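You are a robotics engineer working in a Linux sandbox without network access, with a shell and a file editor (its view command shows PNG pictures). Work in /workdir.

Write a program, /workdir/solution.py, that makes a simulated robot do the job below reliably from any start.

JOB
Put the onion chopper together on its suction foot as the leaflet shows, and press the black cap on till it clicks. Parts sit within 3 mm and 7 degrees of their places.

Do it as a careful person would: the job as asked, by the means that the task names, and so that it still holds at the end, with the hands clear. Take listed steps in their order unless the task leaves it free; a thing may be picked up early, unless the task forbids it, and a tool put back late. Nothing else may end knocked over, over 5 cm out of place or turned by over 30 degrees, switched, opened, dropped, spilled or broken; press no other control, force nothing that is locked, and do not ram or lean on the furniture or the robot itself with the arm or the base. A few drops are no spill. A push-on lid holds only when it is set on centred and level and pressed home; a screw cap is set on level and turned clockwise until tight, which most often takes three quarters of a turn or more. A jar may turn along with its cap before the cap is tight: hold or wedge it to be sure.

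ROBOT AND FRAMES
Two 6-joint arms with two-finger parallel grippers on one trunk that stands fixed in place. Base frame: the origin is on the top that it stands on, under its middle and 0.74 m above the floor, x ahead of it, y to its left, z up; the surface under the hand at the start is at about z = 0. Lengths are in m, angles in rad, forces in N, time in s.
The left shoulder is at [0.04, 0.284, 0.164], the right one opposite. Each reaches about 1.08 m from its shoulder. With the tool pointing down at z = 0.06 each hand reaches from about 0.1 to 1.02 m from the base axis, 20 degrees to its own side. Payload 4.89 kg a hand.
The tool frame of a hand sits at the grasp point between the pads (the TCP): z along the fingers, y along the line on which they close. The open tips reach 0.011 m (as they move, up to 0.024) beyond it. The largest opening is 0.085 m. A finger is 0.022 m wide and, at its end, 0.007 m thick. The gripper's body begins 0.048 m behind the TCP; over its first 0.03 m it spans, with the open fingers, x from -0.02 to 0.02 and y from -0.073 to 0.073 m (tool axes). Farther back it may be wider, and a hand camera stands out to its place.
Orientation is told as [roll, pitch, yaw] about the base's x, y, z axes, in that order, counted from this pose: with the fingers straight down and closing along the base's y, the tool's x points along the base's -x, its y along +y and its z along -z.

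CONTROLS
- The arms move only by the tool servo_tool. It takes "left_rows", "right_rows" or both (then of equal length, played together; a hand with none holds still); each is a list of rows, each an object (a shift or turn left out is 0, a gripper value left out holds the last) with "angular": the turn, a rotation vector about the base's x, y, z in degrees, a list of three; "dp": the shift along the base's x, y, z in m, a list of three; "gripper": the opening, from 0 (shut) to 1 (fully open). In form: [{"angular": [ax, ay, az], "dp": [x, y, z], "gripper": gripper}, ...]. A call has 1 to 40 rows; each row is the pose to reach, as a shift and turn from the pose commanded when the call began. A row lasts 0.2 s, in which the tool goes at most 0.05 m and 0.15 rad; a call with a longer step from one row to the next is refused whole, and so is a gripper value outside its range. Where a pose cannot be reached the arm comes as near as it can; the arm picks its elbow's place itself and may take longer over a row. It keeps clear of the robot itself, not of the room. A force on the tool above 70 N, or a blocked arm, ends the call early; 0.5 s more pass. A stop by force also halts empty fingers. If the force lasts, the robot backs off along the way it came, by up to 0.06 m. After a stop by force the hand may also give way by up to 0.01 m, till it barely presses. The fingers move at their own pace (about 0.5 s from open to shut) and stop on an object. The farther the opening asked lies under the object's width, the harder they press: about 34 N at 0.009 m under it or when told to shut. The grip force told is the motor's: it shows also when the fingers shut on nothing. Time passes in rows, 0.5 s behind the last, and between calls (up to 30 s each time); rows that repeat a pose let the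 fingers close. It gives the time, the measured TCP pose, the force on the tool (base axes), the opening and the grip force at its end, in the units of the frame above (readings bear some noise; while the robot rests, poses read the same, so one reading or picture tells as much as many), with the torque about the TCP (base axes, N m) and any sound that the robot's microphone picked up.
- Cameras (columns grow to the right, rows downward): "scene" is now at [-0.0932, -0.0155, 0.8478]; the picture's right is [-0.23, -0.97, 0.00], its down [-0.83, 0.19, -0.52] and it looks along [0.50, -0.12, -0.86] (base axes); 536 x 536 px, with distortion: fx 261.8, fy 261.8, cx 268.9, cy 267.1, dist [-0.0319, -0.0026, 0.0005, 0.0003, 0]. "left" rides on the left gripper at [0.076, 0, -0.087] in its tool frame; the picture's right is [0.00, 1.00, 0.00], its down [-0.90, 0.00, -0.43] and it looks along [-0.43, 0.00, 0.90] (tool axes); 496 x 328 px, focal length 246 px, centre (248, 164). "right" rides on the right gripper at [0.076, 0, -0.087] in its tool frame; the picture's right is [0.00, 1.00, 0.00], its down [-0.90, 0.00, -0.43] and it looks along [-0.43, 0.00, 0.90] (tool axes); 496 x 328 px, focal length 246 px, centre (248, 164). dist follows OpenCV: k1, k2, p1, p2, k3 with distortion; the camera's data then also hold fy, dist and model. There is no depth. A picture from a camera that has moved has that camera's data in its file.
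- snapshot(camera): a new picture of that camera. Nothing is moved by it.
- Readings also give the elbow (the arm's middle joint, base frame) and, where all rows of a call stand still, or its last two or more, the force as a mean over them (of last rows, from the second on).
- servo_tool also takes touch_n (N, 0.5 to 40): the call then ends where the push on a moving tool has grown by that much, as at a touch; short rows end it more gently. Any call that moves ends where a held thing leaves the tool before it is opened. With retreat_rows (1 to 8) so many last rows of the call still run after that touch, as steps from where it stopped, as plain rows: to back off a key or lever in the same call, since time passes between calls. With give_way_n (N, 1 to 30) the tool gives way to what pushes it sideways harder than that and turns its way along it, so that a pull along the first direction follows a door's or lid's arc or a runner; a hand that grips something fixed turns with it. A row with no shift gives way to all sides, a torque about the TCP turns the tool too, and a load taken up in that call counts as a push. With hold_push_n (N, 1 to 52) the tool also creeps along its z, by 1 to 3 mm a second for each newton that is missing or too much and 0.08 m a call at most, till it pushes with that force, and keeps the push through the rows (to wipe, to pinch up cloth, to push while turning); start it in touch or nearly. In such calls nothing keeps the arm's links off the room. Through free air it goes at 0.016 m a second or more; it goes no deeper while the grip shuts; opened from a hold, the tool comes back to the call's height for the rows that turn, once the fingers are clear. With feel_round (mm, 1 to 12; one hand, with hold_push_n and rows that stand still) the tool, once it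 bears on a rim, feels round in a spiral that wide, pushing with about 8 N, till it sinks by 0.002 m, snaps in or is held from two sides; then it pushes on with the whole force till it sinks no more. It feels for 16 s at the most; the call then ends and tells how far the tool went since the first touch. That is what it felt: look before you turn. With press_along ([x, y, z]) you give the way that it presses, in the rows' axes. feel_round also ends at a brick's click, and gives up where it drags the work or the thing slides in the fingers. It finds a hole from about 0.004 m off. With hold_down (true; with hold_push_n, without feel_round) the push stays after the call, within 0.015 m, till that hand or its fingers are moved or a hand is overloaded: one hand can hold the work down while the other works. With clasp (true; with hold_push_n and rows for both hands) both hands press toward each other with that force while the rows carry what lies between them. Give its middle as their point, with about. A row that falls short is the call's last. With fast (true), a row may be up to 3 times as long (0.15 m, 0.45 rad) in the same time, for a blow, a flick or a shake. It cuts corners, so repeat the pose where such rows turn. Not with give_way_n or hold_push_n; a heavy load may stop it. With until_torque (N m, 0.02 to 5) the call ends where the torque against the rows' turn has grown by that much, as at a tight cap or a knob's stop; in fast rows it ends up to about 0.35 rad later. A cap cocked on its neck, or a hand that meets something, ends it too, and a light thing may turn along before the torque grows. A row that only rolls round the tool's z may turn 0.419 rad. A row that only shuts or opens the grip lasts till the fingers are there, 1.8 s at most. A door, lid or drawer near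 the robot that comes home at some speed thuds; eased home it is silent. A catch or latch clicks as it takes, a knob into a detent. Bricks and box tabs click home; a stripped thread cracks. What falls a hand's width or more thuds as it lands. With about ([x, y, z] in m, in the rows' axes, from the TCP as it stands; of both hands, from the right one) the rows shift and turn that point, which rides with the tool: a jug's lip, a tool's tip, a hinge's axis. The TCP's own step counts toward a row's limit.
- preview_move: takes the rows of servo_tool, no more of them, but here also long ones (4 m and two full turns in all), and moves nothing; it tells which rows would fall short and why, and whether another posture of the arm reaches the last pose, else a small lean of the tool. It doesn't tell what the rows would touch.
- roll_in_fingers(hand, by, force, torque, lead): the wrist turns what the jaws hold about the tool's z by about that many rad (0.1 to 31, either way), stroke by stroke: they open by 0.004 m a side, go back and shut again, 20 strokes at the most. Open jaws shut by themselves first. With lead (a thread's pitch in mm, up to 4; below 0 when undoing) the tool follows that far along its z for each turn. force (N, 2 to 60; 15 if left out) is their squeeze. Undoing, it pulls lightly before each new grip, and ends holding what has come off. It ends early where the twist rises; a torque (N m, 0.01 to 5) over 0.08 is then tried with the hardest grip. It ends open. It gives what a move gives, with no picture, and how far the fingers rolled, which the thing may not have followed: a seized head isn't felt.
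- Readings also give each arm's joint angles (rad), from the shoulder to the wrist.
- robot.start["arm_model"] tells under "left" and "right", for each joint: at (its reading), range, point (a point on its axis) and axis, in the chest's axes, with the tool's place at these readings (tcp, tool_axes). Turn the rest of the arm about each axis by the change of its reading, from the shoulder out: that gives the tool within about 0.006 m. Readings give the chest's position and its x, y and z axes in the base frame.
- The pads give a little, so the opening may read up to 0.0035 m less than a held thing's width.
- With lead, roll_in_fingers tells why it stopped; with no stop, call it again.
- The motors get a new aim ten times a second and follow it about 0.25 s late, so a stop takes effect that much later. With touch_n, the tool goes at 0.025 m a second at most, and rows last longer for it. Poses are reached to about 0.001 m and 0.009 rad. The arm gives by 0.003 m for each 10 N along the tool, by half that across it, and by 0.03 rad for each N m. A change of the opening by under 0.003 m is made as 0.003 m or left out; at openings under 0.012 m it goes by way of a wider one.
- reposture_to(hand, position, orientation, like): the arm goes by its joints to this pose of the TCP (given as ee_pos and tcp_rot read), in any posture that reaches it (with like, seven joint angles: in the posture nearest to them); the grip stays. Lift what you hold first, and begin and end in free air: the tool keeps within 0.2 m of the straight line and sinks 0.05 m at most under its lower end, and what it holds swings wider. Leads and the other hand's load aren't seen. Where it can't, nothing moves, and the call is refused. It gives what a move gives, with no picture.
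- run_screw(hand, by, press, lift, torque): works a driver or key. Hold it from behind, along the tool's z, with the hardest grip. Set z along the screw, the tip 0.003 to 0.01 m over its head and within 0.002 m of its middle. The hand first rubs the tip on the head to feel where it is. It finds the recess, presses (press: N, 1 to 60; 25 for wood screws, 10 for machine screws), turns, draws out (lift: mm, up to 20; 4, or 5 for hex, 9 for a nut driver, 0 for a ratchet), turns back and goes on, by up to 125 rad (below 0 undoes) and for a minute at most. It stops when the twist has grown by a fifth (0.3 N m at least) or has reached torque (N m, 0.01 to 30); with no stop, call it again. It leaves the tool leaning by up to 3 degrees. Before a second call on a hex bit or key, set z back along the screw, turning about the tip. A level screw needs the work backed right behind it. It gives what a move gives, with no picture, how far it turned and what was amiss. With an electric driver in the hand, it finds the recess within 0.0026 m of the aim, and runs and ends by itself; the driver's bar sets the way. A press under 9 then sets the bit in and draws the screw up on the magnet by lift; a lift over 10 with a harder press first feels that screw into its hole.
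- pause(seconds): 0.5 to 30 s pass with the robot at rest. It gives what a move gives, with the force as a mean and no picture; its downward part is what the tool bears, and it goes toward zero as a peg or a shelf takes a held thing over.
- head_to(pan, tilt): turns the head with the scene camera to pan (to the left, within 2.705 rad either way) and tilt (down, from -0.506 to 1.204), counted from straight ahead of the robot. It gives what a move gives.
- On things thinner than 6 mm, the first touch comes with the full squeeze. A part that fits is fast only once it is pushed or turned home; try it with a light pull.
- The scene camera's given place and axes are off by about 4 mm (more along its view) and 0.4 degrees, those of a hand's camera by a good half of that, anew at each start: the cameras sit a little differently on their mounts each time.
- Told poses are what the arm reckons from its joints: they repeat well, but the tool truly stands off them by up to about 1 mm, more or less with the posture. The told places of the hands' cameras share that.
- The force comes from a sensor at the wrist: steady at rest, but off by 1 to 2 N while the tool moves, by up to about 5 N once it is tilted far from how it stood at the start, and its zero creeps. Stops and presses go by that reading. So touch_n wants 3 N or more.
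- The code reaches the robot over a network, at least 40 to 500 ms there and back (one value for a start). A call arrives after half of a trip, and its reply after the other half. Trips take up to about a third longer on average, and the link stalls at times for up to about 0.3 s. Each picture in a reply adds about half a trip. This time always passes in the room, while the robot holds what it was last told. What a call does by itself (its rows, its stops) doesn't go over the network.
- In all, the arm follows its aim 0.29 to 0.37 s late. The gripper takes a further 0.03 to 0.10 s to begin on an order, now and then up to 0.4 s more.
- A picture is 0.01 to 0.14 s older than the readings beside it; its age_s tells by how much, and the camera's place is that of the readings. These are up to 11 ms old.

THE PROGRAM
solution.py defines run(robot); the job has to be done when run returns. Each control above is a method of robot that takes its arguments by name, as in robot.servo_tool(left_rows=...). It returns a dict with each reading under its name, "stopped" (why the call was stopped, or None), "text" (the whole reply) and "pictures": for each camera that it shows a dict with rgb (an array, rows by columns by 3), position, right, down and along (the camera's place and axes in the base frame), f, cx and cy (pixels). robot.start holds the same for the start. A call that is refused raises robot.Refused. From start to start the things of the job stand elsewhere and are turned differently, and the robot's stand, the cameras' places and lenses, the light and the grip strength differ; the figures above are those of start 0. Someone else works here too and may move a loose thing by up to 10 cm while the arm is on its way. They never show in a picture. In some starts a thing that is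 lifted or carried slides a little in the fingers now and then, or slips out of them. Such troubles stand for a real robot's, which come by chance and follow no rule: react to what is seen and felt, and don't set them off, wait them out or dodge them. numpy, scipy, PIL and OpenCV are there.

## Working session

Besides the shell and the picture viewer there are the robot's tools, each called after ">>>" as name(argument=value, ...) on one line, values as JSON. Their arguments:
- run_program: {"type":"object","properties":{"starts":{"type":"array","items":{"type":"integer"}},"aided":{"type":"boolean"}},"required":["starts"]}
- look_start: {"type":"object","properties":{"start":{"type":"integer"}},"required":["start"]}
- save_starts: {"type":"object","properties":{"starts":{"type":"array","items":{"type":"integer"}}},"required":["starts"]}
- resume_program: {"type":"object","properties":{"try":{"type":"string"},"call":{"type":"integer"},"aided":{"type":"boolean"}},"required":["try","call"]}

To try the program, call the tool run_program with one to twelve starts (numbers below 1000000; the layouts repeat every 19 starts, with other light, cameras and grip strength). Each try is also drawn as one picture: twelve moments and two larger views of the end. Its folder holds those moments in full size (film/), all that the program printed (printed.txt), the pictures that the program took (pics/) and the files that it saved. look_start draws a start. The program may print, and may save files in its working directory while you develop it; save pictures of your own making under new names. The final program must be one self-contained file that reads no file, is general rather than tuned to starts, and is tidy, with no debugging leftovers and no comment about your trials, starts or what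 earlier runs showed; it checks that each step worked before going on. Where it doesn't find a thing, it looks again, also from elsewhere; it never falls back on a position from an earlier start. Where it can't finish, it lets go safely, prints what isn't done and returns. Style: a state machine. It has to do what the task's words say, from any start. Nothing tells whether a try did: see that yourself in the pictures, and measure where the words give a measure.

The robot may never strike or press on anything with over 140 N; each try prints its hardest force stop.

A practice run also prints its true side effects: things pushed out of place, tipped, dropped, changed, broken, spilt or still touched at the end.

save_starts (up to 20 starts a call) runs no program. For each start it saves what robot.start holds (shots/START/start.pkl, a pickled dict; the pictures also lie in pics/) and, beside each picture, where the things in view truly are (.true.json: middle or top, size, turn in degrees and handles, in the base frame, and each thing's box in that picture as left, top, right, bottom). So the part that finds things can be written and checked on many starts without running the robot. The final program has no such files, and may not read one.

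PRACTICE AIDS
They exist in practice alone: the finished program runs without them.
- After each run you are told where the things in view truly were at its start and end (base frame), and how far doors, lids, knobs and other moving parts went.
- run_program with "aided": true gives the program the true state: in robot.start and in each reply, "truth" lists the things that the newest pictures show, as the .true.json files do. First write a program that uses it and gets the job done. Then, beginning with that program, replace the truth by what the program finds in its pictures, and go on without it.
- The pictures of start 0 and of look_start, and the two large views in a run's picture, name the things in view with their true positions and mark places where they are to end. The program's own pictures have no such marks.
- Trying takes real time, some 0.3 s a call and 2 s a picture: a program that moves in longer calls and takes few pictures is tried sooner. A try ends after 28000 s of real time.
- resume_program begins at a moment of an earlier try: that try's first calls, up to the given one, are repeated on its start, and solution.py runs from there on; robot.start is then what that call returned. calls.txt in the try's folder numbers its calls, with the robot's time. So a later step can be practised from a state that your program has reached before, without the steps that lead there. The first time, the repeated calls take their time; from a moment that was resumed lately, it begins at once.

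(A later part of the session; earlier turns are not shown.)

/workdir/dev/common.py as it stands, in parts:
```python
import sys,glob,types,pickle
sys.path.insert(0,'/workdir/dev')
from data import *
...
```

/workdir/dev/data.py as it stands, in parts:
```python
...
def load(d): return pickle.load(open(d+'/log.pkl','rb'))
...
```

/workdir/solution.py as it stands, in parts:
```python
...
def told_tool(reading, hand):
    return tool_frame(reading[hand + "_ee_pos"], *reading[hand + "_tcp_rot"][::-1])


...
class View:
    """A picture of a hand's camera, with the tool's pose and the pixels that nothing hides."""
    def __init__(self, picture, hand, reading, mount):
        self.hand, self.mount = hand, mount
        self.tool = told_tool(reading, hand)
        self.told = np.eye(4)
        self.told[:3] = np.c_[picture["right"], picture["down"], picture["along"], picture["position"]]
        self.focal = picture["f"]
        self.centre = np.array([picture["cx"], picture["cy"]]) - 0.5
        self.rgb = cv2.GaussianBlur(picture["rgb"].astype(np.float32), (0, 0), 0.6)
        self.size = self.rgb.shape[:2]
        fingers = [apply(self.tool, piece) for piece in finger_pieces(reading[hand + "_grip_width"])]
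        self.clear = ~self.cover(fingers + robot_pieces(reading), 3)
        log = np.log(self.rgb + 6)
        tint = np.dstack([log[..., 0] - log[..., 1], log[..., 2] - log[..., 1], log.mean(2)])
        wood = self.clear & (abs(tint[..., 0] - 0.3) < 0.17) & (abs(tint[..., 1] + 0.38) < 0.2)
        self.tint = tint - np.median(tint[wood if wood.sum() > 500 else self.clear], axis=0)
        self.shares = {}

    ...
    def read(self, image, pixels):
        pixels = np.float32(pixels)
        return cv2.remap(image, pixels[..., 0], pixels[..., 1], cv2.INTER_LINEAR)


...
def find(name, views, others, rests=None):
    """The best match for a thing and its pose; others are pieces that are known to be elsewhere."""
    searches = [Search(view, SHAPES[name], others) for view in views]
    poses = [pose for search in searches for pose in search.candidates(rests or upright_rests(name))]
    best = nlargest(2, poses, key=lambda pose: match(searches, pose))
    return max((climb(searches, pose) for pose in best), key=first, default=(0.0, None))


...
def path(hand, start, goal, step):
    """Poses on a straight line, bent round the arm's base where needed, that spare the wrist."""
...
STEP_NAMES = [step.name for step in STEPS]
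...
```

>>> run_program(starts=[2000,2001,2002,2003,2004,2005,2006,2007,2008,2009], aided=false)

```text
start 2000: the program ran to its end; ended at 1029 s after 417 calls; force stops 0; side effects: none; picture: runs/029_start2000/film.png
truly, at the start (base frame, m): crank chopper bowl middle [0.412, 0.104, 0.04], turned -14.0 degrees; square spindle middle [0.303, 0.175, 0.062], turned 97.0 degrees; green paddle middle [0.157, 0.008, 0.01], turned 170.0 degrees; spacer ring middle [0.193, 0.137, 0.007], turned 82.0 degrees; orange paddle middle [0.484, 0.305, 0.01], turned -122.0 degrees; splash guard middle [0.48, -0.407, 0.007], turned 150.0 degrees; crank chopper lid middle [0.405, -0.227, 0.015], turned 51.0 degrees; crank middle [0.247, -0.367, 0.022], turned 61.0 degrees; spindle cap middle [0.247, -0.14, 0.008], turned 64.0 degrees; leaflet middle [0.677, -0.019, 0.133], turned -85.0 degrees
truly, at the end (base frame, m): crank chopper bowl middle [0.37, -0.05, 0.056], turned -40.0 degrees; square spindle middle [0.37, -0.049, 0.082], turned 179.0 degrees; crank chopper lid middle [0.371, -0.049, 0.103], turned 76.0 degrees; crank middle [0.37, -0.08, 0.14], turned -91.0 degrees; spindle cap middle [0.37, -0.049, 0.143], turned 85.0 degrees
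CARRY (bowl): it slipped out of the fingers
CARRY (spindle): it slipped out of the fingers
GRIP (green): the fingers did not shut to its width
The chopper is together and the cap has clicked.

start 2001: the program ran to its end; ended at 718 s after 316 calls; force stops 0; side effects: none; picture: runs/029_start2001/film.png
truly, at the start (base frame, m): crank chopper bowl middle [0.145, 0.031, 0.04], turned 72.0 degrees; square spindle middle [0.415, 0.0, 0.062], turned 155.0 degrees; green paddle middle [0.243, 0.339, 0.01], turned -105.0 degrees; spacer ring middle [0.314, 0.211, 0.007], turned 0.0 degrees; orange paddle middle [0.578, 0.26, 0.01], turned 83.0 degrees; splash guard middle [0.483, -0.476, 0.007], turned -96.0 degrees; crank chopper lid middle [0.333, -0.205, 0.015], turned -57.0 degrees; spindle cap middle [0.306, -0.415, 0.008], turned 113.0 degrees; leaflet middle [0.636, -0.083, 0.133], turned -87.0 degrees
truly, at the end (base frame, m): crank chopper bowl middle [0.32, -0.05, 0.056], turned 142.0 degrees; crank chopper lid middle [0.321, -0.049, 0.103], turned -34.0 degrees; crank middle [0.321, -0.08, 0.14], turned -90.0 degrees; spindle cap middle [0.321, -0.05, 0.143], turned 158.0 degrees
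The chopper is together and the cap has clicked.

start 2002: the program ran to its end; ended at 605 s after 263 calls; force stops 0; side effects: none; picture: runs/029_start2002/film.png
truly, at the start (base frame, m): crank chopper bowl middle [0.448, 0.134, 0.04], turned -143.0 degrees; square spindle middle [0.183, 0.033, 0.062], turned -163.0 degrees; green paddle middle [0.272, 0.15, 0.01], turned -102.0 degrees; spacer ring middle [0.372, 0.405, 0.007], turned -87.0 degrees; orange paddle middle [0.419, 0.315, 0.01], turned 105.0 degrees; splash guard middle [0.619, -0.302, 0.007], turned 18.0 degrees; crank chopper lid middle [0.465, -0.219, 0.015], turned 79.0 degrees; crank middle [0.158, -0.145, 0.022], turned -155.0 degrees; spindle cap middle [0.328, -0.202, 0.008], turned -87.0 degrees; leaflet middle [0.678, 0.014, 0.133], turned -89.0 degrees
truly, at the end (base frame, m): crank chopper bowl middle [0.37, -0.05, 0.056], turned -166.0 degrees; square spindle middle [0.37, -0.049, 0.082], turned -91.0 degrees; green paddle middle [0.371, -0.049, 0.036], turned -91.0 degrees; spacer ring middle [0.37, -0.049, 0.053], turned -152.0 degrees; orange paddle middle [0.37, -0.049, 0.07], turned 179.0 degrees; splash guard middle [0.371, -0.049, 0.087], turned 40.0 degrees; crank chopper lid middle [0.37, -0.049, 0.103], turned 101.0 degrees; crank middle [0.37, -0.08, 0.14], turned -91.0 degrees; spindle cap middle [0.37, -0.049, 0.143], turned -67.0 degrees
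The chopper is together and the cap has clicked.

start 2003: the program ran to its end; ended at 770 s after 328 calls; force stops 0; side effects: none; picture: runs/029_start2003/film.png
truly, at the start (base frame, m): crank chopper bowl middle [0.217, 0.0, 0.04], turned 80.0 degrees; square spindle middle [0.474, -0.057, 0.062], turned -178.0 degrees; green paddle middle [0.26, 0.18, 0.01], turned -84.0 degrees; spacer ring middle [0.463, 0.059, 0.007], turned -166.0 degrees; orange paddle middle [0.373, 0.249, 0.01], turned -72.0 degrees; splash guard middle [0.33, -0.393, 0.007], turned 28.0 degrees; crank chopper lid middle [0.424, -0.204, 0.015], turned -72.0 degrees; crank middle [0.197, -0.331, 0.022], turned 15.0 degrees; spindle cap middle [0.298, -0.2, 0.008], turned 160.0 degrees; leaflet middle [0.626, -0.092, 0.133], turned -87.0 degrees
truly, at the end (base frame, m): crank chopper bowl middle [0.37, -0.05, 0.056], turned 81.0 degrees; square spindle middle [0.37, -0.05, 0.082], turned -179.0 degrees; crank chopper lid middle [0.371, -0.05, 0.103], turned -51.0 degrees; crank middle [0.371, -0.08, 0.14], turned -89.0 degrees; spindle cap middle [0.37, -0.05, 0.143], turned 138.0 degrees
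GRIP (cap): the fingers did not shut to its width
The chopper is together and the cap has clicked.

start 2004: the program ran to its end; ended at 579 s after 280 calls; force stops 0; side effects: none; picture: runs/029_start2004/film.png
truly, at the start (base frame, m): crank chopper bowl middle [0.371, 0.127, 0.04], turned 62.0 degrees; square spindle middle [0.247, 0.019, 0.062], turned 28.0 degrees; green paddle middle [0.237, 0.174, 0.01], turned 61.0 degrees; spacer ring middle [0.38, 0.288, 0.007], turned 16.0 degrees; orange paddle middle [0.273, 0.314, 0.01], turned 83.0 degrees; splash guard middle [0.379, -0.252, 0.007], turned 170.0 degrees; crank chopper lid middle [0.285, -0.407, 0.015], turned -70.0 degrees; crank middle [0.1, -0.142, 0.022], turned 13.0 degrees; spindle cap middle [0.179, -0.253, 0.008], turned 34.0 degrees; leaflet middle [0.673, -0.053, 0.133], turned -92.0 degrees
truly, at the end (base frame, m): crank chopper bowl middle [0.37, -0.051, 0.056], turned 39.0 degrees; crank chopper lid middle [0.37, -0.051, 0.103], turned -49.0 degrees; crank middle [0.37, -0.082, 0.14], turned -91.0 degrees; spindle cap middle [0.37, -0.051, 0.143], turned 57.0 degrees
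The chopper is together and the cap has clicked.

start 2005: the program ran to its end; ended at 610 s after 278 calls; force stops 0; side effects: none; picture: runs/029_start2005/film.png
truly, at the start (base frame, m): crank chopper bowl middle [0.457, 0.308, 0.04], turned 79.0 degrees; square spindle middle [0.016, 0.132, 0.062], turned -108.0 degrees; green paddle middle [0.343, 0.09, 0.01], turned 122.0 degrees; orange paddle middle [0.222, 0.169, 0.01], turned 130.0 degrees; splash guard middle [0.38, -0.253, 0.007], turned 0.0 degrees; crank chopper lid middle [0.189, -0.251, 0.015], turned 77.0 degrees; crank middle [0.275, -0.388, 0.022], turned -29.0 degrees; spindle cap middle [0.12, 0.016, 0.008], turned 146.0 degrees; leaflet middle [0.587, -0.049, 0.133], turned -90.0 degrees
truly, at the end (base frame, m): crank chopper bowl middle [0.271, -0.051, 0.056], turned 34.0 degrees; crank chopper lid middle [0.271, -0.052, 0.103], turned 101.0 degrees; crank middle [0.271, -0.083, 0.14], turned -89.0 degrees; spindle cap middle [0.271, -0.052, 0.143], turned -106.0 degrees
The chopper is together and the cap has clicked.

start 2006: the program ran to its end; ended at 653 s after 289 calls; force stops 0; side effects: none; picture: runs/029_start2006/film.png
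truly, at the start (base frame, m): crank chopper bowl middle [0.439, 0.133, 0.04], turned 98.0 degrees; square spindle middle [0.36, -0.176, 0.062], turned 177.0 degrees; green paddle middle [0.293, 0.148, 0.01], turned -137.0 degrees; spacer ring middle [0.372, 0.296, 0.007], turned -48.0 degrees; orange paddle middle [0.456, 0.347, 0.01], turned 98.0 degrees; splash guard middle [0.464, -0.254, 0.007], turned 84.0 degrees; crank chopper lid middle [0.134, -0.227, 0.015], turned -167.0 degrees; crank middle [0.338, -0.303, 0.022], turned 118.0 degrees; leaflet middle [0.685, 0.051, 0.133], turned -87.0 degrees
truly, at the end (base frame, m): crank chopper bowl middle [0.37, -0.051, 0.056], turned 76.0 degrees; crank chopper lid middle [0.371, -0.052, 0.103], turned -148.0 degrees; crank middle [0.37, -0.082, 0.14], turned -91.0 degrees; spindle cap middle [0.37, -0.051, 0.143], turned -25.0 degrees
The chopper is together and the cap has clicked.

start 2007: the program ran to its end; ended at 673 s after 329 calls; force stops 0; side effects: none; picture: runs/029_start2007/film.png
truly, at the start (base frame, m): crank chopper bowl middle [0.38, 0.125, 0.04], turned -102.0 degrees; square spindle middle [0.317, 0.343, 0.062], turned -171.0 degrees; green paddle middle [0.114, 0.271, 0.01], turned 30.0 degrees; spacer ring middle [0.274, 0.053, 0.007], turned 165.0 degrees; orange paddle middle [0.004, 0.108, 0.01], turned 134.0 degrees; splash guard middle [0.315, -0.443, 0.007], turned 90.0 degrees; crank chopper lid middle [0.368, -0.235, 0.015], turned 153.0 degrees; crank middle [0.193, -0.272, 0.022], turned 66.0 degrees; leaflet middle [0.608, -0.167, 0.133], turned -92.0 degrees
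truly, at the end (base frame, m): crank chopper bowl middle [0.271, -0.101, 0.056], turned -124.0 degrees; crank chopper lid middle [0.271, -0.101, 0.103], turned -163.0 degrees; crank middle [0.271, -0.131, 0.14], turned -90.0 degrees; spindle cap middle [0.271, -0.101, 0.143], turned -35.0 degrees
The chopper is together and the cap has clicked.

start 2008: the program ran to its end; ended at 773 s after 343 calls; force stops 0; side effects: none; picture: runs/029_start2008/film.png
truly, at the start (base frame, m): crank chopper bowl middle [0.408, 0.143, 0.04], turned 180.0 degrees; square spindle middle [0.283, -0.066, 0.062], turned -147.0 degrees; green paddle middle [0.521, 0.262, 0.01], turned 61.0 degrees; spacer ring middle [0.229, 0.133, 0.007], turned 158.0 degrees; orange paddle middle [0.239, 0.202, 0.01], turned 21.0 degrees; splash guard middle [0.221, -0.224, 0.007], turned -57.0 degrees; crank chopper lid middle [0.433, -0.261, 0.015], turned -157.0 degrees; crank middle [0.286, 0.057, 0.022], turned 179.0 degrees; spindle cap middle [0.212, -0.102, 0.008], turned 157.0 degrees; leaflet middle [0.653, -0.092, 0.133], turned -83.0 degrees
truly, at the end (base frame, m): crank chopper bowl middle [0.37, -0.05, 0.056], turned 157.0 degrees; square spindle middle [0.37, -0.05, 0.082], turned 179.0 degrees; crank chopper lid middle [0.371, -0.049, 0.103], turned -120.0 degrees; crank middle [0.37, -0.08, 0.14], turned -91.0 degrees; spindle cap middle [0.37, -0.05, 0.143], turned 156.0 degrees
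CARRY (green): it slipped out of the fingers
The chopper is together and the cap has clicked.

start 2009: the program ran to its end; ended at 547 s after 273 calls; force stops 0; side effects: none; picture: runs/029_start2009/film.png
truly, at the start (base frame, m): crank chopper bowl middle [0.19, 0.143, 0.04], turned 124.0 degrees; square spindle middle [0.392, 0.253, 0.062], turned -9.0 degrees; green paddle middle [0.377, 0.147, 0.01], turned -52.0 degrees; spacer ring middle [0.311, 0.303, 0.007], turned -48.0 degrees; orange paddle middle [0.45, 0.381, 0.01], turned 37.0 degrees; splash guard middle [0.334, -0.508, 0.007], turned -38.0 degrees; crank chopper lid middle [0.382, -0.274, 0.015], turned 167.0 degrees; crank middle [0.24, -0.092, 0.022], turned -17.0 degrees; spindle cap middle [0.329, -0.156, 0.008], turned 140.0 degrees; leaflet middle [0.636, -0.117, 0.133], turned -78.0 degrees
truly, at the end (base frame, m): crank chopper bowl middle [0.371, -0.05, 0.056], turned 101.0 degrees; square spindle middle [0.371, -0.05, 0.082], turned 0.0 degrees; green paddle middle [0.371, -0.05, 0.036], turned -90.0 degrees; spacer ring middle [0.371, -0.05, 0.053], turned -79.0 degrees; orange paddle middle [0.371, -0.05, 0.07], turned 0.0 degrees; crank chopper lid middle [0.372, -0.05, 0.103], turned -149.0 degrees; crank middle [0.371, -0.081, 0.14], turned -89.0 degrees; spindle cap middle [0.371, -0.05, 0.143], turned 145.0 degrees
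The chopper is together and the cap has clicked.
```

View /workdir/runs/029_start2000/film.png

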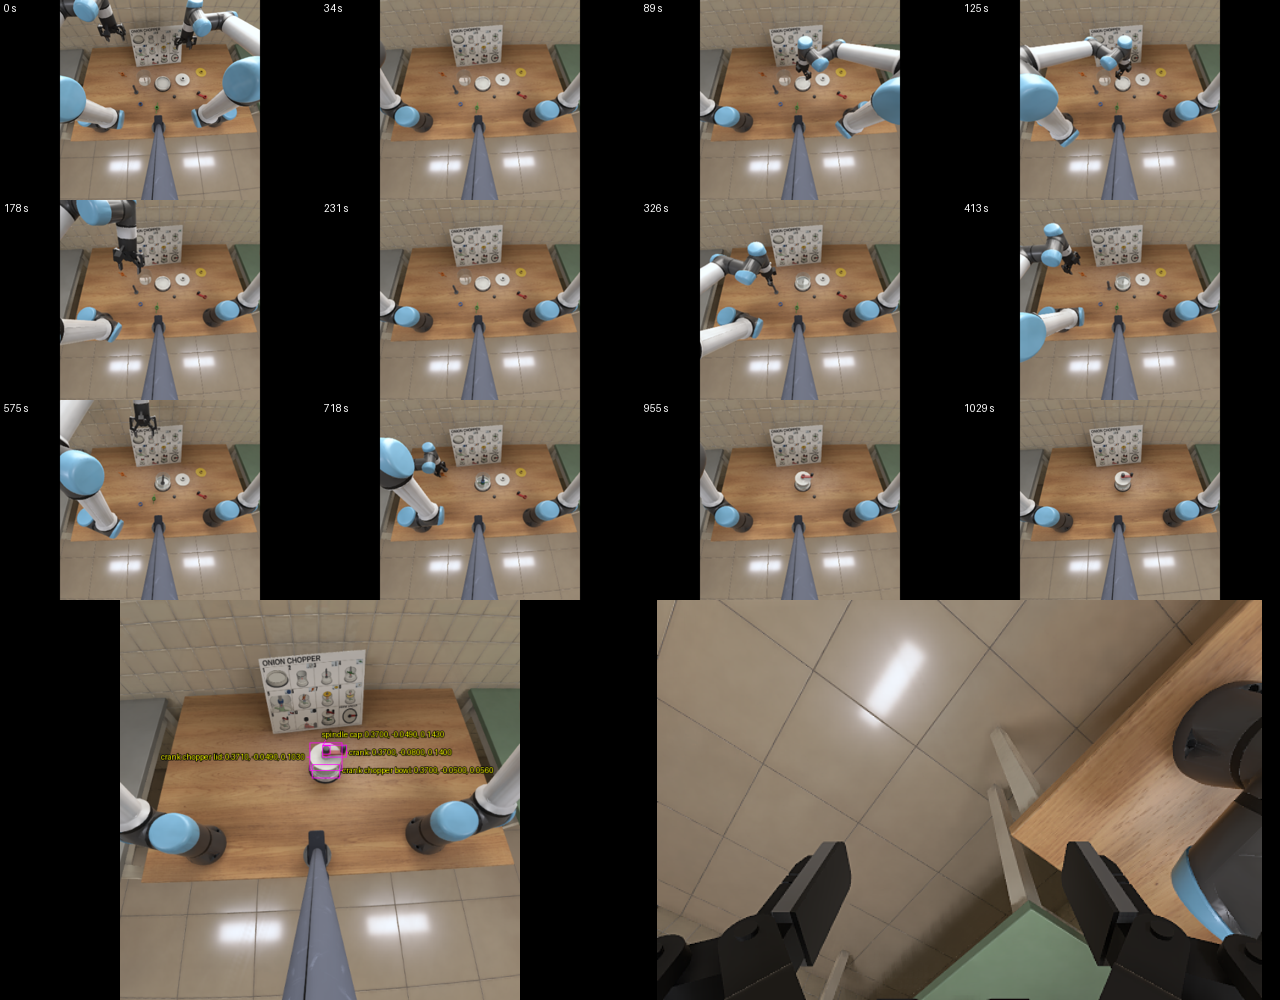

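```bash
cd /workdir; ls runs/029_start2000 runs/029_start2000/film; ls runs/029_start2000/pics | tail -8; grep -c . runs/029_start2000/calls.txt; grep -n -i "snap\b\|click\|thud" runs/029_start200*/calls.txt | head -30; tail -18 runs/029_start2000/calls.txt | cut -c1-220
```

```text
runs/029_start2000:
calls.txt
film
film.png
pics
printed.txt
solution.py

runs/029_start2000/film:
00_0s.png
01_34s.png
02_89s.png
03_125s.png
04_178s.png
05_231s.png
06_326s.png
07_413s.png
08_575s.png
09_718s.png
10_955s.png
11_1029s.png
443_right.json
443_right.png
450_right.json
450_right.png
460_right.json
460_right.png
463_right.json
463_right.png
417
400 989.6 s servo_tool
401 990.0 s snapshot
402 991.9 s servo_tool
403 994.9 s servo_tool
404 999.0 s servo_tool
405 1001.7 s servo_tool
406 1003.4 s servo_tool
407 1005.4 s servo_tool
408 1005.8 s preview_move
409 1008.1 s servo_tool
410 1008.5 s snapshot
411 1009.2 s preview_move
412 1012.9 s servo_tool
413 1013.2 s snapshot
414 1015.5 s servo_tool
415 1016.9 s preview_move
416 1025.8 s servo_tool
417 1028.4 s servo_tool
```

>>> run_program(starts=[2010,2011,2012,2013,2014,2015,2016,2017,2018,2019], aided=false)

```text
start 2010: the program ran to its end; ended at 676 s after 320 calls; force stops 0; side effects: none; picture: runs/030_start2010/film.png
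truly, at the start (base frame, m): crank chopper bowl middle [0.48, 0.068, 0.04], turned 82.0 degrees; square spindle middle [0.238, 0.262, 0.062], turned -73.0 degrees; green paddle middle [0.247, 0.142, 0.01], turned 22.0 degrees; spacer ring middle [0.449, 0.175, 0.007], turned 161.0 degrees; orange paddle middle [0.478, 0.353, 0.01], turned -32.0 degrees; splash guard middle [0.128, -0.249, 0.007], turned -9.0 degrees; crank chopper lid middle [0.483, -0.234, 0.015], turned -174.0 degrees; crank middle [0.26, -0.135, 0.022], turned 45.0 degrees; spindle cap middle [0.502, -0.126, 0.008], turned -63.0 degrees; leaflet middle [0.687, -0.163, 0.133], turned -89.0 degrees
truly, at the end (base frame, m): crank chopper bowl middle [0.37, -0.051, 0.056], turned 56.0 degrees; square spindle middle [0.37, -0.051, 0.082], turned 180.0 degrees; crank chopper lid middle [0.37, -0.05, 0.103], turned -128.0 degrees; crank middle [0.371, -0.081, 0.14], turned -90.0 degrees; spindle cap middle [0.37, -0.051, 0.143], turned -124.0 degrees
GRIP (cap): the fingers did not shut to its width
The chopper is together and the cap has clicked.

start 2011: the program ran to its end; ended at 611 s after 264 calls; force stops 0; side effects: none; picture: runs/030_start2011/film.png
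truly, at the start (base frame, m): crank chopper bowl middle [0.417, 0.161, 0.04], turned -118.0 degrees; square spindle middle [0.169, 0.135, 0.062], turned 12.0 degrees; green paddle middle [0.378, 0.316, 0.01], turned -161.0 degrees; spacer ring middle [0.246, 0.205, 0.007], turned 124.0 degrees; orange paddle middle [0.562, 0.384, 0.01], turned -136.0 degrees; splash guard middle [0.408, -0.483, 0.007], turned -30.0 degrees; crank chopper lid middle [0.447, -0.129, 0.015], turned 0.0 degrees; crank middle [0.404, -0.319, 0.022], turned 84.0 degrees; spindle cap middle [0.305, -0.175, 0.008], turned -177.0 degrees; leaflet middle [0.701, 0.067, 0.133], turned -89.0 degrees
truly, at the end (base frame, m): crank chopper bowl middle [0.371, 0.001, 0.056], turned -141.0 degrees; square spindle middle [0.371, 0.001, 0.082], turned 90.0 degrees; green paddle middle [0.371, 0.001, 0.036], turned 90.0 degrees; spacer ring middle [0.371, 0.0, 0.053], turned 99.0 degrees; orange paddle middle [0.371, 0.001, 0.07], turned 180.0 degrees; crank chopper lid middle [0.371, 0.001, 0.103], turned 23.0 degrees; crank middle [0.371, -0.03, 0.14], turned -90.0 degrees; spindle cap middle [0.371, 0.001, 0.143], turned -155.0 degrees
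The chopper is together and the cap has clicked.

start 2012: the program ran to its end; ended at 811 s after 349 calls; force stops 0; side effects: none; picture: runs/030_start2012/film.png
truly, at the start (base frame, m): crank chopper bowl middle [0.416, -0.008, 0.04], turned 97.0 degrees; square spindle middle [0.188, 0.007, 0.062], turned 96.0 degrees; green paddle middle [0.355, 0.186, 0.01], turned -107.0 degrees; spacer ring middle [0.125, 0.012, 0.007], turned -84.0 degrees; orange paddle middle [0.106, 0.14, 0.01], turned 138.0 degrees; crank chopper lid middle [0.356, -0.425, 0.015], turned -9.0 degrees; crank middle [0.154, -0.216, 0.022], turned -31.0 degrees; spindle cap middle [0.445, -0.268, 0.008], turned -10.0 degrees; leaflet middle [0.651, -0.122, 0.133], turned -89.0 degrees
truly, at the end (base frame, m): crank chopper bowl middle [0.32, -0.2, 0.056], turned 75.0 degrees; square spindle middle [0.32, -0.2, 0.082], turned 0.0 degrees; crank chopper lid middle [0.321, -0.199, 0.103], turned 41.0 degrees; crank middle [0.321, -0.23, 0.14], turned -90.0 degrees; spindle cap middle [0.32, -0.2, 0.143], turned -8.0 degrees
CARRY (orange): it slipped out of the fingers
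The chopper is together and the cap has clicked.

start 2013: the program ran to its end; ended at 627 s after 277 calls; force stops 0; side effects: none; picture: runs/030_start2013/film.png
truly, at the start (base frame, m): crank chopper bowl middle [0.435, 0.144, 0.04], turned 132.0 degrees; square spindle middle [0.362, 0.39, 0.062], turned -2.0 degrees; green paddle middle [0.279, 0.274, 0.01], turned 95.0 degrees; spacer ring middle [0.603, 0.32, 0.007], turned 124.0 degrees; orange paddle middle [0.125, -0.035, 0.01], turned -87.0 degrees; splash guard middle [0.407, -0.37, 0.007], turned -104.0 degrees; crank chopper lid middle [0.17, -0.264, 0.015], turned -140.0 degrees; crank middle [0.451, -0.233, 0.022], turned -35.0 degrees; spindle cap middle [0.288, -0.121, 0.008], turned -61.0 degrees; leaflet middle [0.654, -0.149, 0.133], turned -88.0 degrees
truly, at the end (base frame, m): crank chopper bowl middle [0.371, -0.05, 0.056], turned 109.0 degrees; square spindle middle [0.371, -0.05, 0.082], turned -90.0 degrees; crank chopper lid middle [0.372, -0.049, 0.103], turned -120.0 degrees; crank middle [0.371, -0.08, 0.14], turned -90.0 degrees; spindle cap middle [0.371, -0.05, 0.143], turned -34.0 degrees
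The chopper is together and the cap has clicked.

start 2014: the program ran to its end; ended at 642 s after 277 calls; force stops 0; side effects: none; picture: runs/030_start2014/film.png
truly, at the start (base frame, m): crank chopper bowl middle [0.419, 0.071, 0.04], turned -106.0 degrees; square spindle middle [0.469, 0.315, 0.062], turned 71.0 degrees; green paddle middle [0.277, 0.166, 0.01], turned -116.0 degrees; spacer ring middle [0.432, 0.23, 0.007], turned 125.0 degrees; orange paddle middle [0.279, 0.045, 0.01], turned -51.0 degrees; splash guard middle [0.349, -0.417, 0.007], turned 165.0 degrees; crank chopper lid middle [0.189, -0.205, 0.015], turned -131.0 degrees; crank middle [0.253, -0.5, 0.022], turned 81.0 degrees; spindle cap middle [0.397, -0.042, 0.008], turned -56.0 degrees; leaflet middle [0.7, -0.231, 0.133], turned -91.0 degrees
truly, at the end (base frame, m): crank chopper bowl middle [0.371, -0.151, 0.056], turned -129.0 degrees; crank chopper lid middle [0.371, -0.151, 0.103], turned -109.0 degrees; crank middle [0.371, -0.182, 0.14], turned -91.0 degrees; spindle cap middle [0.371, -0.151, 0.143], turned -14.0 degrees
The chopper is together and the cap has clicked.

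start 2015: the program ran to its end; ended at 807 s after 330 calls; force stops 0; side effects: none; picture: runs/030_start2015/film.png
truly, at the start (base frame, m): crank chopper bowl middle [0.399, 0.073, 0.04], turned -114.0 degrees; square spindle middle [0.52, 0.082, 0.062], turned 107.0 degrees; green paddle middle [0.439, 0.333, 0.01], turned -122.0 degrees; spacer ring middle [0.226, 0.234, 0.007], turned 93.0 degrees; orange paddle middle [0.383, 0.245, 0.01], turned -179.0 degrees; splash guard middle [0.428, -0.525, 0.007], turned 34.0 degrees; crank chopper lid middle [0.445, -0.242, 0.015], turned 110.0 degrees; crank middle [0.134, -0.267, 0.022], turned -29.0 degrees; spindle cap middle [0.204, -0.14, 0.008], turned -12.0 degrees; leaflet middle [0.672, -0.002, 0.133], turned -95.0 degrees
truly, at the end (base frame, m): crank chopper bowl middle [0.371, -0.1, 0.056], turned -136.0 degrees; square spindle middle [0.371, -0.1, 0.082], turned -1.0 degrees; crank chopper lid middle [0.371, -0.1, 0.103], turned 132.0 degrees; crank middle [0.371, -0.13, 0.14], turned -91.0 degrees; spindle cap middle [0.371, -0.1, 0.143], turned -37.0 degrees
GRIP (spacer): the fingers did not shut to its width
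The chopper is together and the cap has clicked.

start 2016: the program ran to its end; ended at 761 s after 326 calls; force stops 0; side effects: none; picture: runs/030_start2016/film.png
truly, at the start (base frame, m): crank chopper bowl middle [0.299, 0.13, 0.04], turned 9.0 degrees; square spindle middle [0.17, -0.039, 0.062], turned 112.0 degrees; green paddle middle [0.158, 0.043, 0.01], turned -156.0 degrees; spacer ring middle [0.399, 0.011, 0.007], turned 146.0 degrees; orange paddle middle [0.197, 0.319, 0.01], turned -90.0 degrees; splash guard middle [0.32, -0.563, 0.007], turned 34.0 degrees; crank chopper lid middle [0.366, -0.377, 0.015], turned -78.0 degrees; crank middle [0.163, -0.234, 0.022], turned 29.0 degrees; spindle cap middle [0.286, -0.044, 0.008], turned 14.0 degrees; leaflet middle [0.605, -0.132, 0.133], turned -92.0 degrees
truly, at the end (base frame, m): crank chopper bowl middle [0.27, -0.151, 0.056], turned -40.0 degrees; crank chopper lid middle [0.27, -0.151, 0.103], turned -34.0 degrees; crank middle [0.269, -0.182, 0.14], turned -92.0 degrees; spindle cap middle [0.27, -0.152, 0.143], turned 35.0 degrees
CARRY (bowl): it slipped out of the fingers
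The chopper is together and the cap has clicked.

start 2017: the program ran to its end; ended at 682 s after 299 calls; force stops 0; side effects: none; picture: runs/030_start2017/film.png
truly, at the start (base frame, m): crank chopper bowl middle [0.459, 0.011, 0.04], turned -145.0 degrees; square spindle middle [0.38, -0.323, 0.062], turned 9.0 degrees; green paddle middle [0.268, -0.047, 0.01], turned -180.0 degrees; spacer ring middle [0.514, 0.189, 0.007], turned 127.0 degrees; orange paddle middle [0.367, 0.184, 0.01], turned -143.0 degrees; splash guard middle [0.422, -0.58, 0.007], turned 47.0 degrees; crank chopper lid middle [0.225, -0.242, 0.015], turned -142.0 degrees; leaflet middle [0.691, -0.023, 0.133], turned -89.0 degrees
truly, at the end (base frame, m): crank chopper bowl middle [0.37, -0.15, 0.056], turned -167.0 degrees; crank chopper lid middle [0.371, -0.151, 0.103], turned -119.0 degrees; crank middle [0.371, -0.181, 0.14], turned -89.0 degrees; spindle cap middle [0.37, -0.15, 0.143], turned 102.0 degrees
The chopper is together and the cap has clicked.

start 2018: the program ran to its end; ended at 827 s after 368 calls; force stops 0; side effects: none; picture: runs/030_start2018/film.png
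truly, at the start (base frame, m): crank chopper bowl middle [0.507, 0.222, 0.04], turned -96.0 degrees; square spindle middle [0.499, 0.336, 0.062], turned -65.0 degrees; green paddle middle [0.196, 0.139, 0.01], turned -50.0 degrees; spacer ring middle [0.285, 0.054, 0.007], turned -23.0 degrees; orange paddle middle [0.318, 0.284, 0.01], turned 133.0 degrees; splash guard middle [0.419, -0.389, 0.007], turned -172.0 degrees; crank chopper lid middle [0.372, -0.2, 0.015], turned 92.0 degrees; crank middle [0.163, -0.24, 0.022], turned 37.0 degrees; spindle cap middle [0.202, -0.062, 0.008], turned 23.0 degrees; leaflet middle [0.623, -0.175, 0.133], turned -87.0 degrees
truly, at the end (base frame, m): crank chopper bowl middle [0.371, -0.05, 0.056], turned -151.0 degrees; square spindle middle [0.371, -0.05, 0.082], turned -90.0 degrees; crank chopper lid middle [0.371, -0.049, 0.103], turned 93.0 degrees; crank middle [0.371, -0.08, 0.14], turned -90.0 degrees; spindle cap middle [0.371, -0.05, 0.143], turned 22.0 degrees
CARRY (bowl): it slipped out of the fingers
GRIP (orange): the fingers did not shut to its width
The chopper is together and the cap has clicked.

start 2019: the program ran to its end; ended at 661 s after 281 calls; force stops 0; side effects: none; picture: runs/030_start2019/film.png
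truly, at the start (base frame, m): crank chopper bowl middle [0.412, 0.104, 0.04], turned -14.0 degrees; square spindle middle [0.303, 0.175, 0.062], turned 97.0 degrees; green paddle middle [0.157, 0.008, 0.01], turned 170.0 degrees; spacer ring middle [0.193, 0.137, 0.007], turned 82.0 degrees; orange paddle middle [0.484, 0.305, 0.01], turned -122.0 degrees; splash guard middle [0.48, -0.407, 0.007], turned 150.0 degrees; crank chopper lid middle [0.405, -0.227, 0.015], turned 51.0 degrees; crank middle [0.247, -0.367, 0.022], turned 61.0 degrees; spindle cap middle [0.247, -0.14, 0.008], turned 64.0 degrees; leaflet middle [0.677, -0.019, 0.133], turned -85.0 degrees
truly, at the end (base frame, m): crank chopper bowl middle [0.371, -0.05, 0.056], turned -36.0 degrees; square spindle middle [0.371, -0.05, 0.082], turned -180.0 degrees; crank chopper lid middle [0.371, -0.05, 0.103], turned 94.0 degrees; crank middle [0.371, -0.081, 0.14], turned -90.0 degrees; spindle cap middle [0.371, -0.05, 0.143], turned 86.0 degrees
The chopper is together and the cap has clicked.
```

```bash
cd /workdir; cat > dev/t40.py <<'E'
import glob,json,os,sys,re,numpy as np,cv2
sys.path.insert(0,'/workdir/dev')
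import importlib.util
sp=importlib.util.spec_from_file_location('sol','/workdir/solution.py'); S=importlib.util.module_from_spec(sp); sys.modules['sol']=S; sp.loader.exec_module(S)
runs=sorted(glob.glob('/workdir/runs/029_*')+glob.glob('/workdir/runs/030_*'))
A,B=[],[]
for d in runs:
    P=sorted(p for p in glob.glob(d+'/pics/*.json') if 'scene' not in p and 'true' not in p)
    J=[json.load(open(p)) for p in P]
    # check views: camera 0.277 m high
    idx=[i for i,j in enumerate(J) if abs(j['position'][2]-0.277)<0.004]
    groups=[]
    for i in idx:
        if groups and i==groups[-1][-1]+1: groups[-1].append(i)
        else: groups.append([i])
    groups=[g for g in groups if len(g)>=2]
    print(d[-4:],len(P),[len(g) for g in groups])
    for out,g in ((A,groups[-5]),(B,groups[-1])):
        im=cv2.imread(P[g[0]][:-5]+'.png')[20:220,148:348]; im=cv2.resize(im,None,fx=1.3,fy=1.3,interpolation=cv2.INTER_CUBIC)
        cv2.putText(im,d[-4:],(3,16),0,0.55,(0,255,255),2); out.append(im)
for n,L in (('inner',A),('endc',B)):
    cv2.imwrite('/workdir/pics/%s.png'%n,np.vstack([np.hstack(L[i:i+5]) for i in range(0,20,5)]))
E
PYTHONDONTWRITEBYTECODE=1 python3 dev/t40.py
```

```text
2000 87 [2, 2, 2, 2, 2, 2, 2, 2, 2]
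2001 57 [2, 2, 2, 2, 2, 2, 2, 2, 2]
2002 54 [2, 2, 2, 2, 2, 2, 2, 2, 2]
2003 65 [2, 2, 2, 3, 2, 2, 2, 2, 2]
2004 54 [2, 2, 2, 2, 2, 2, 2, 2, 2]
2005 54 [2, 2, 2, 2, 2, 2, 2, 2, 2]
2006 54 [2, 2, 2, 2, 2, 2, 2, 2, 2]
2007 54 [2, 2, 2, 2, 2, 2, 2, 2, 2]
2008 67 [2, 2, 2, 2, 2, 2, 2, 2, 2]
2009 55 [2, 2, 2, 2, 2, 2, 2, 2, 2]
2010 65 [2, 2, 2, 2, 2, 2, 2, 2, 2]
2011 54 [2, 2, 2, 2, 2, 2, 2, 2, 2]
2012 65 [2, 2, 2, 2, 2, 2, 2, 2, 2]
2013 54 [2, 2, 2, 2, 3, 2, 2, 2, 2]
2014 54 [2, 2, 2, 2, 2, 2, 2, 2, 2]
2015 65 [2, 2, 2, 2, 2, 2, 2, 2, 2]
2016 65 [2, 2, 2, 2, 3, 2, 2, 2, 2]
2017 56 [2, 2, 2, 2, 2, 2, 2, 2, 2]
2018 76 [2, 2, 2, 2, 2, 2, 2, 2, 2]
2019 54 [2, 2, 2, 2, 2, 2, 2, 2, 2]
```

View /workdir/pics/inner.png

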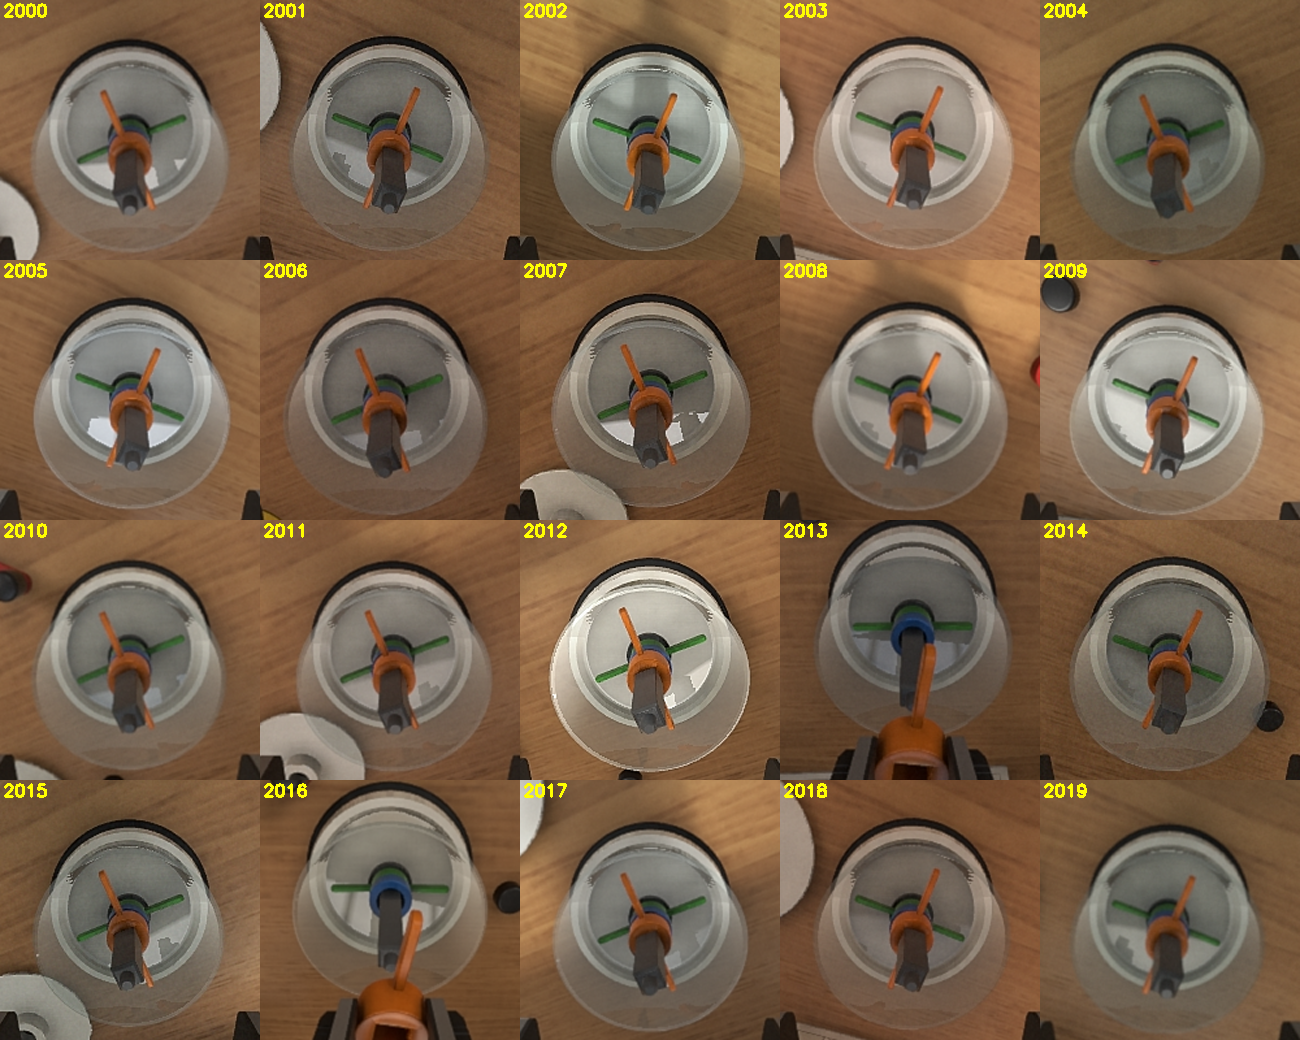

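View /workdir/pics/endc.png

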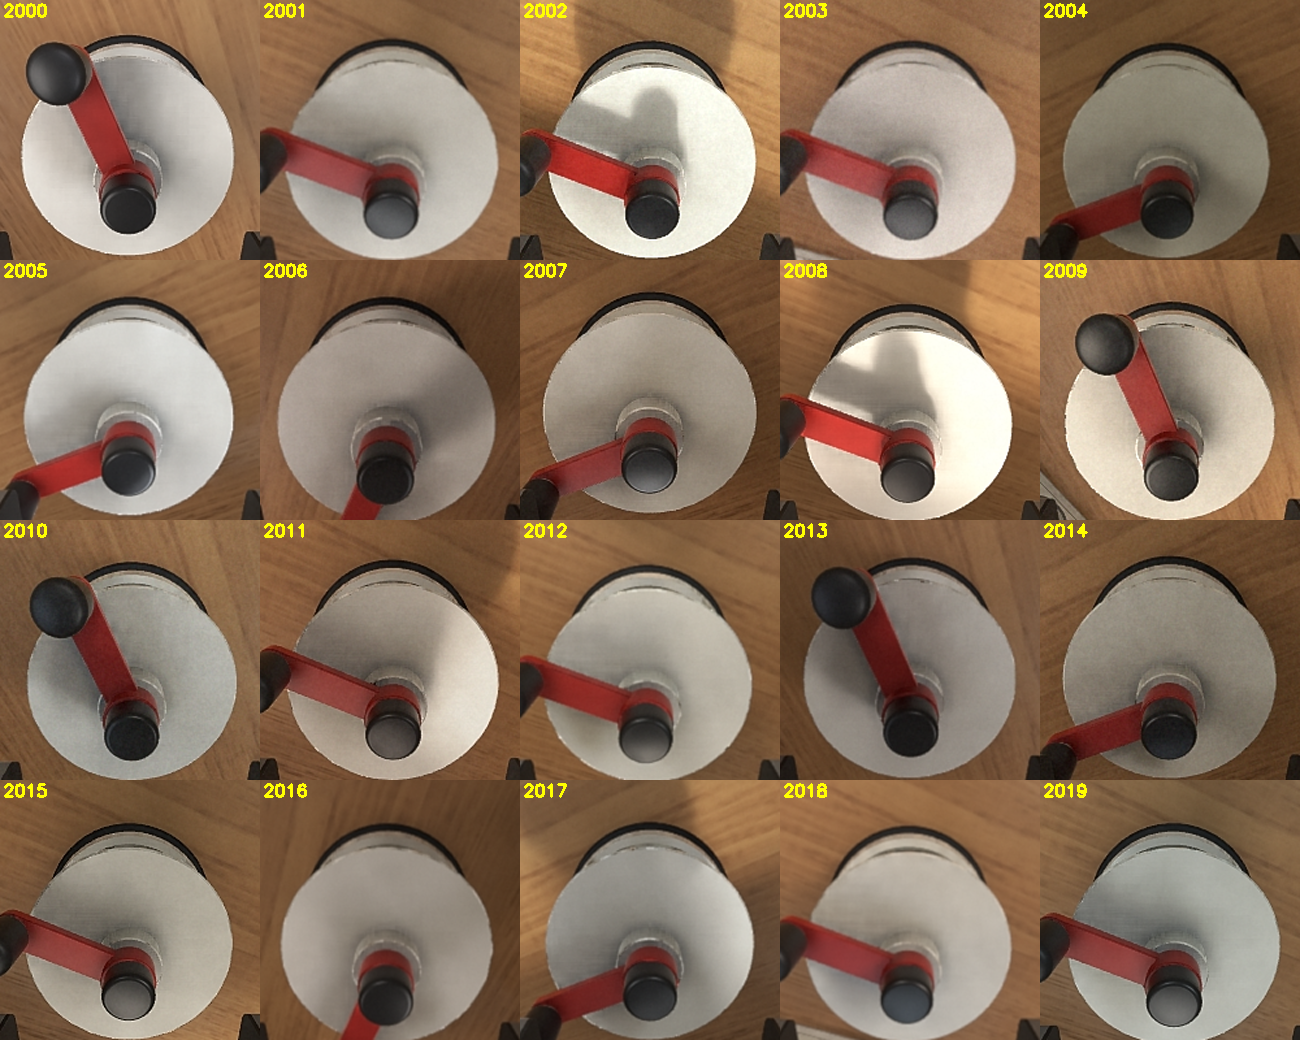

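```bash
cd /workdir; cat > dev/t41.py <<'E'
exec(open('/workdir/dev/t40.py').read().split("A,B=[],[]")[0])
T=[]
def tile(p,lab,box=np.s_[20:220,148:348]):
    im=cv2.resize(cv2.imread(p[:-5]+'.png')[box],(200,200),interpolation=cv2.INTER_AREA); cv2.putText(im,lab,(3,16),0,0.55,(0,255,255),2); return im
X=[]
for d in runs:
    P=sorted(p for p in glob.glob(d+'/pics/*.json') if 'scene' not in p and 'true' not in p)
    J=[json.load(open(p)) for p in P]
    idx=[i for i,j in enumerate(J) if abs(j['position'][2]-0.277)<0.004]; groups=[]
    for i in idx:
        if groups and i==groups[-1][-1]+1: groups[-1].append(i)
        else: groups.append([i])
    groups=[g for g in groups if len(g)>=2]
    T.append(tile(P[groups[-4][-1]],d[-4:]))
    if d[-4:] in('2013','2016'): X.append(tile(P[groups[-5][-1]],d[-4:]+' orange'))
    txt=open(d+'/printed.txt').read()
    for name in re.findall(r'GRIP \((\w+)\)',txt):
        k=S.STEP_NAMES.index(name); seg=list(range(groups[k-1][-1]+1,groups[k][0]))
        out=[]
        for i in (seg[0],seg[-2]):
            j=J[i]; pic=dict(j,rgb=cv2.imread(P[i][:-5]+'.png')[...,::-1].copy()); pic={k:(np.array(v) if isinstance(v,list) else v) for k,v in pic.items()}
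            hand='left' if 'left' in P[i] else 'right'
            rd={hand+'_ee_pos':[0,0,2],hand+'_tcp_rot':[0,0,0],hand+'_grip_width':0.085,'left_joint angles':[2.5],'right_joint angles':[2.5],'left_elbow':[-0.1,0.5,0.6],'right_elbow':[-0.1,-0.5,0.6]}
            v=S.View(pic,hand,rd,np.eye(4)); v.clear[215:]=False
            sc,pose=S.find(name,[v],[]); out.append((round(float(sc),2),(pose[:2,3]*1000).round()))
        print(d[-4:],name,'first aim',out[0],'second aim',out[1],'moved mm',np.linalg.norm(out[0][1]-out[1][1]).round())
L=T+X; L+=[np.zeros_like(L[0])]*(-len(L)%6)
cv2.imwrite('/workdir/pics/guard.png',np.vstack([np.hstack(L[i:i+6]) for i in range(0,len(L),6)]))
E
PYTHONDONTWRITEBYTECODE=1 python3 dev/t41.py; echo; cat runs/029_*/printed.txt runs/030_*/printed.txt | sort | uniq -c; md5sum solution.py runs/030_start2019/solution.py
```

```text
2000 green first aim (0.72, array([160.,   9.])) second aim (0.73, array([232.,  30.])) moved mm 75.0
2003 cap first aim (0.55, array([ 298., -200.])) second aim (0.53, array([ 357., -200.])) moved mm 59.0
2010 cap first aim (0.61, array([ 503., -122.])) second aim (0.5, array([ 420., -148.])) moved mm 87.0
2015 spacer first aim (0.52, array([225., 233.])) second aim (0.53, array([196., 186.])) moved mm 55.0
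2018 orange first aim (0.66, array([317., 284.])) second aim (0.68, array([305., 214.])) moved mm 71.0

      3 CARRY (bowl): it slipped out of the fingers
      1 CARRY (green): it slipped out of the fingers
      1 CARRY (orange): it slipped out of the fingers
      1 CARRY (spindle): it slipped out of the fingers
      2 GRIP (cap): the fingers did not shut to its width
      1 GRIP (green): the fingers did not shut to its width
      1 GRIP (orange): the fingers did not shut to its width
      1 GRIP (spacer): the fingers did not shut to its width
     20 The chopper is together and the cap has clicked.
4bb69772dbd0a7bea73fded97f9dac6d  solution.py
4bb69772dbd0a7bea73fded97f9dac6d  runs/030_start2019/solution.py
```

View /workdir/pics/guard.png

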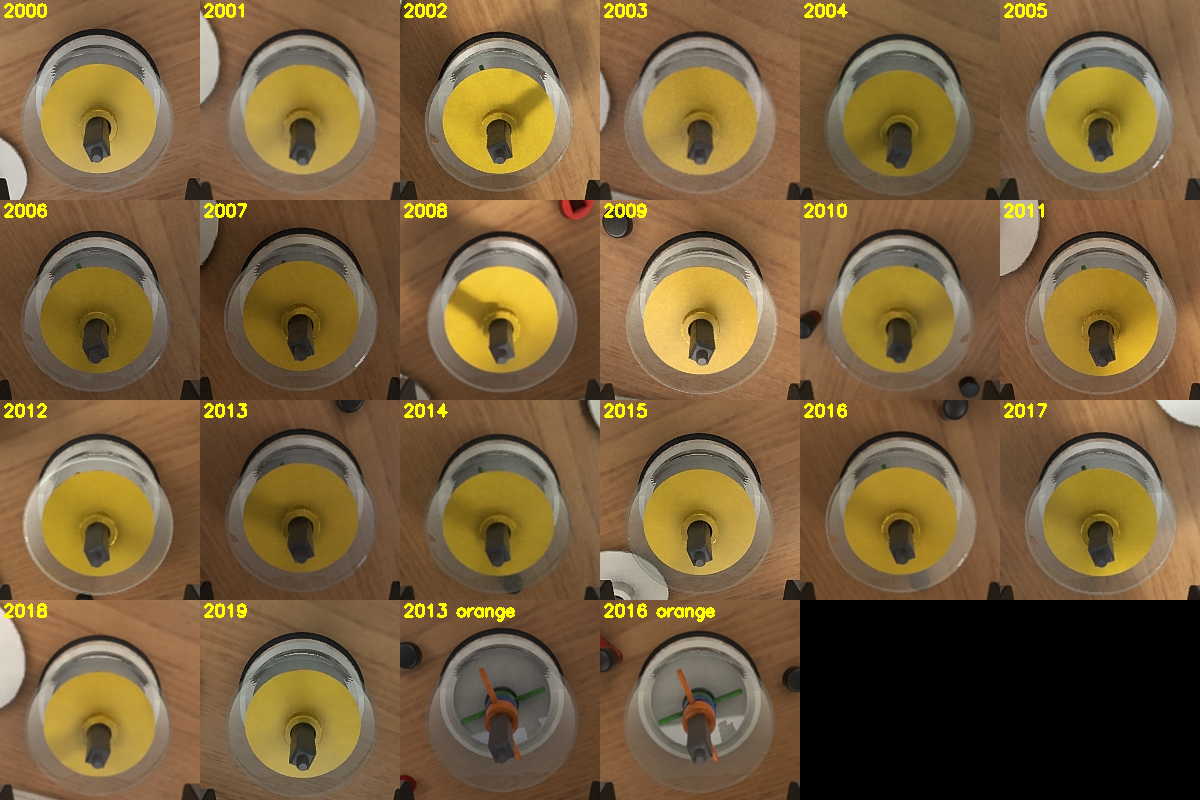

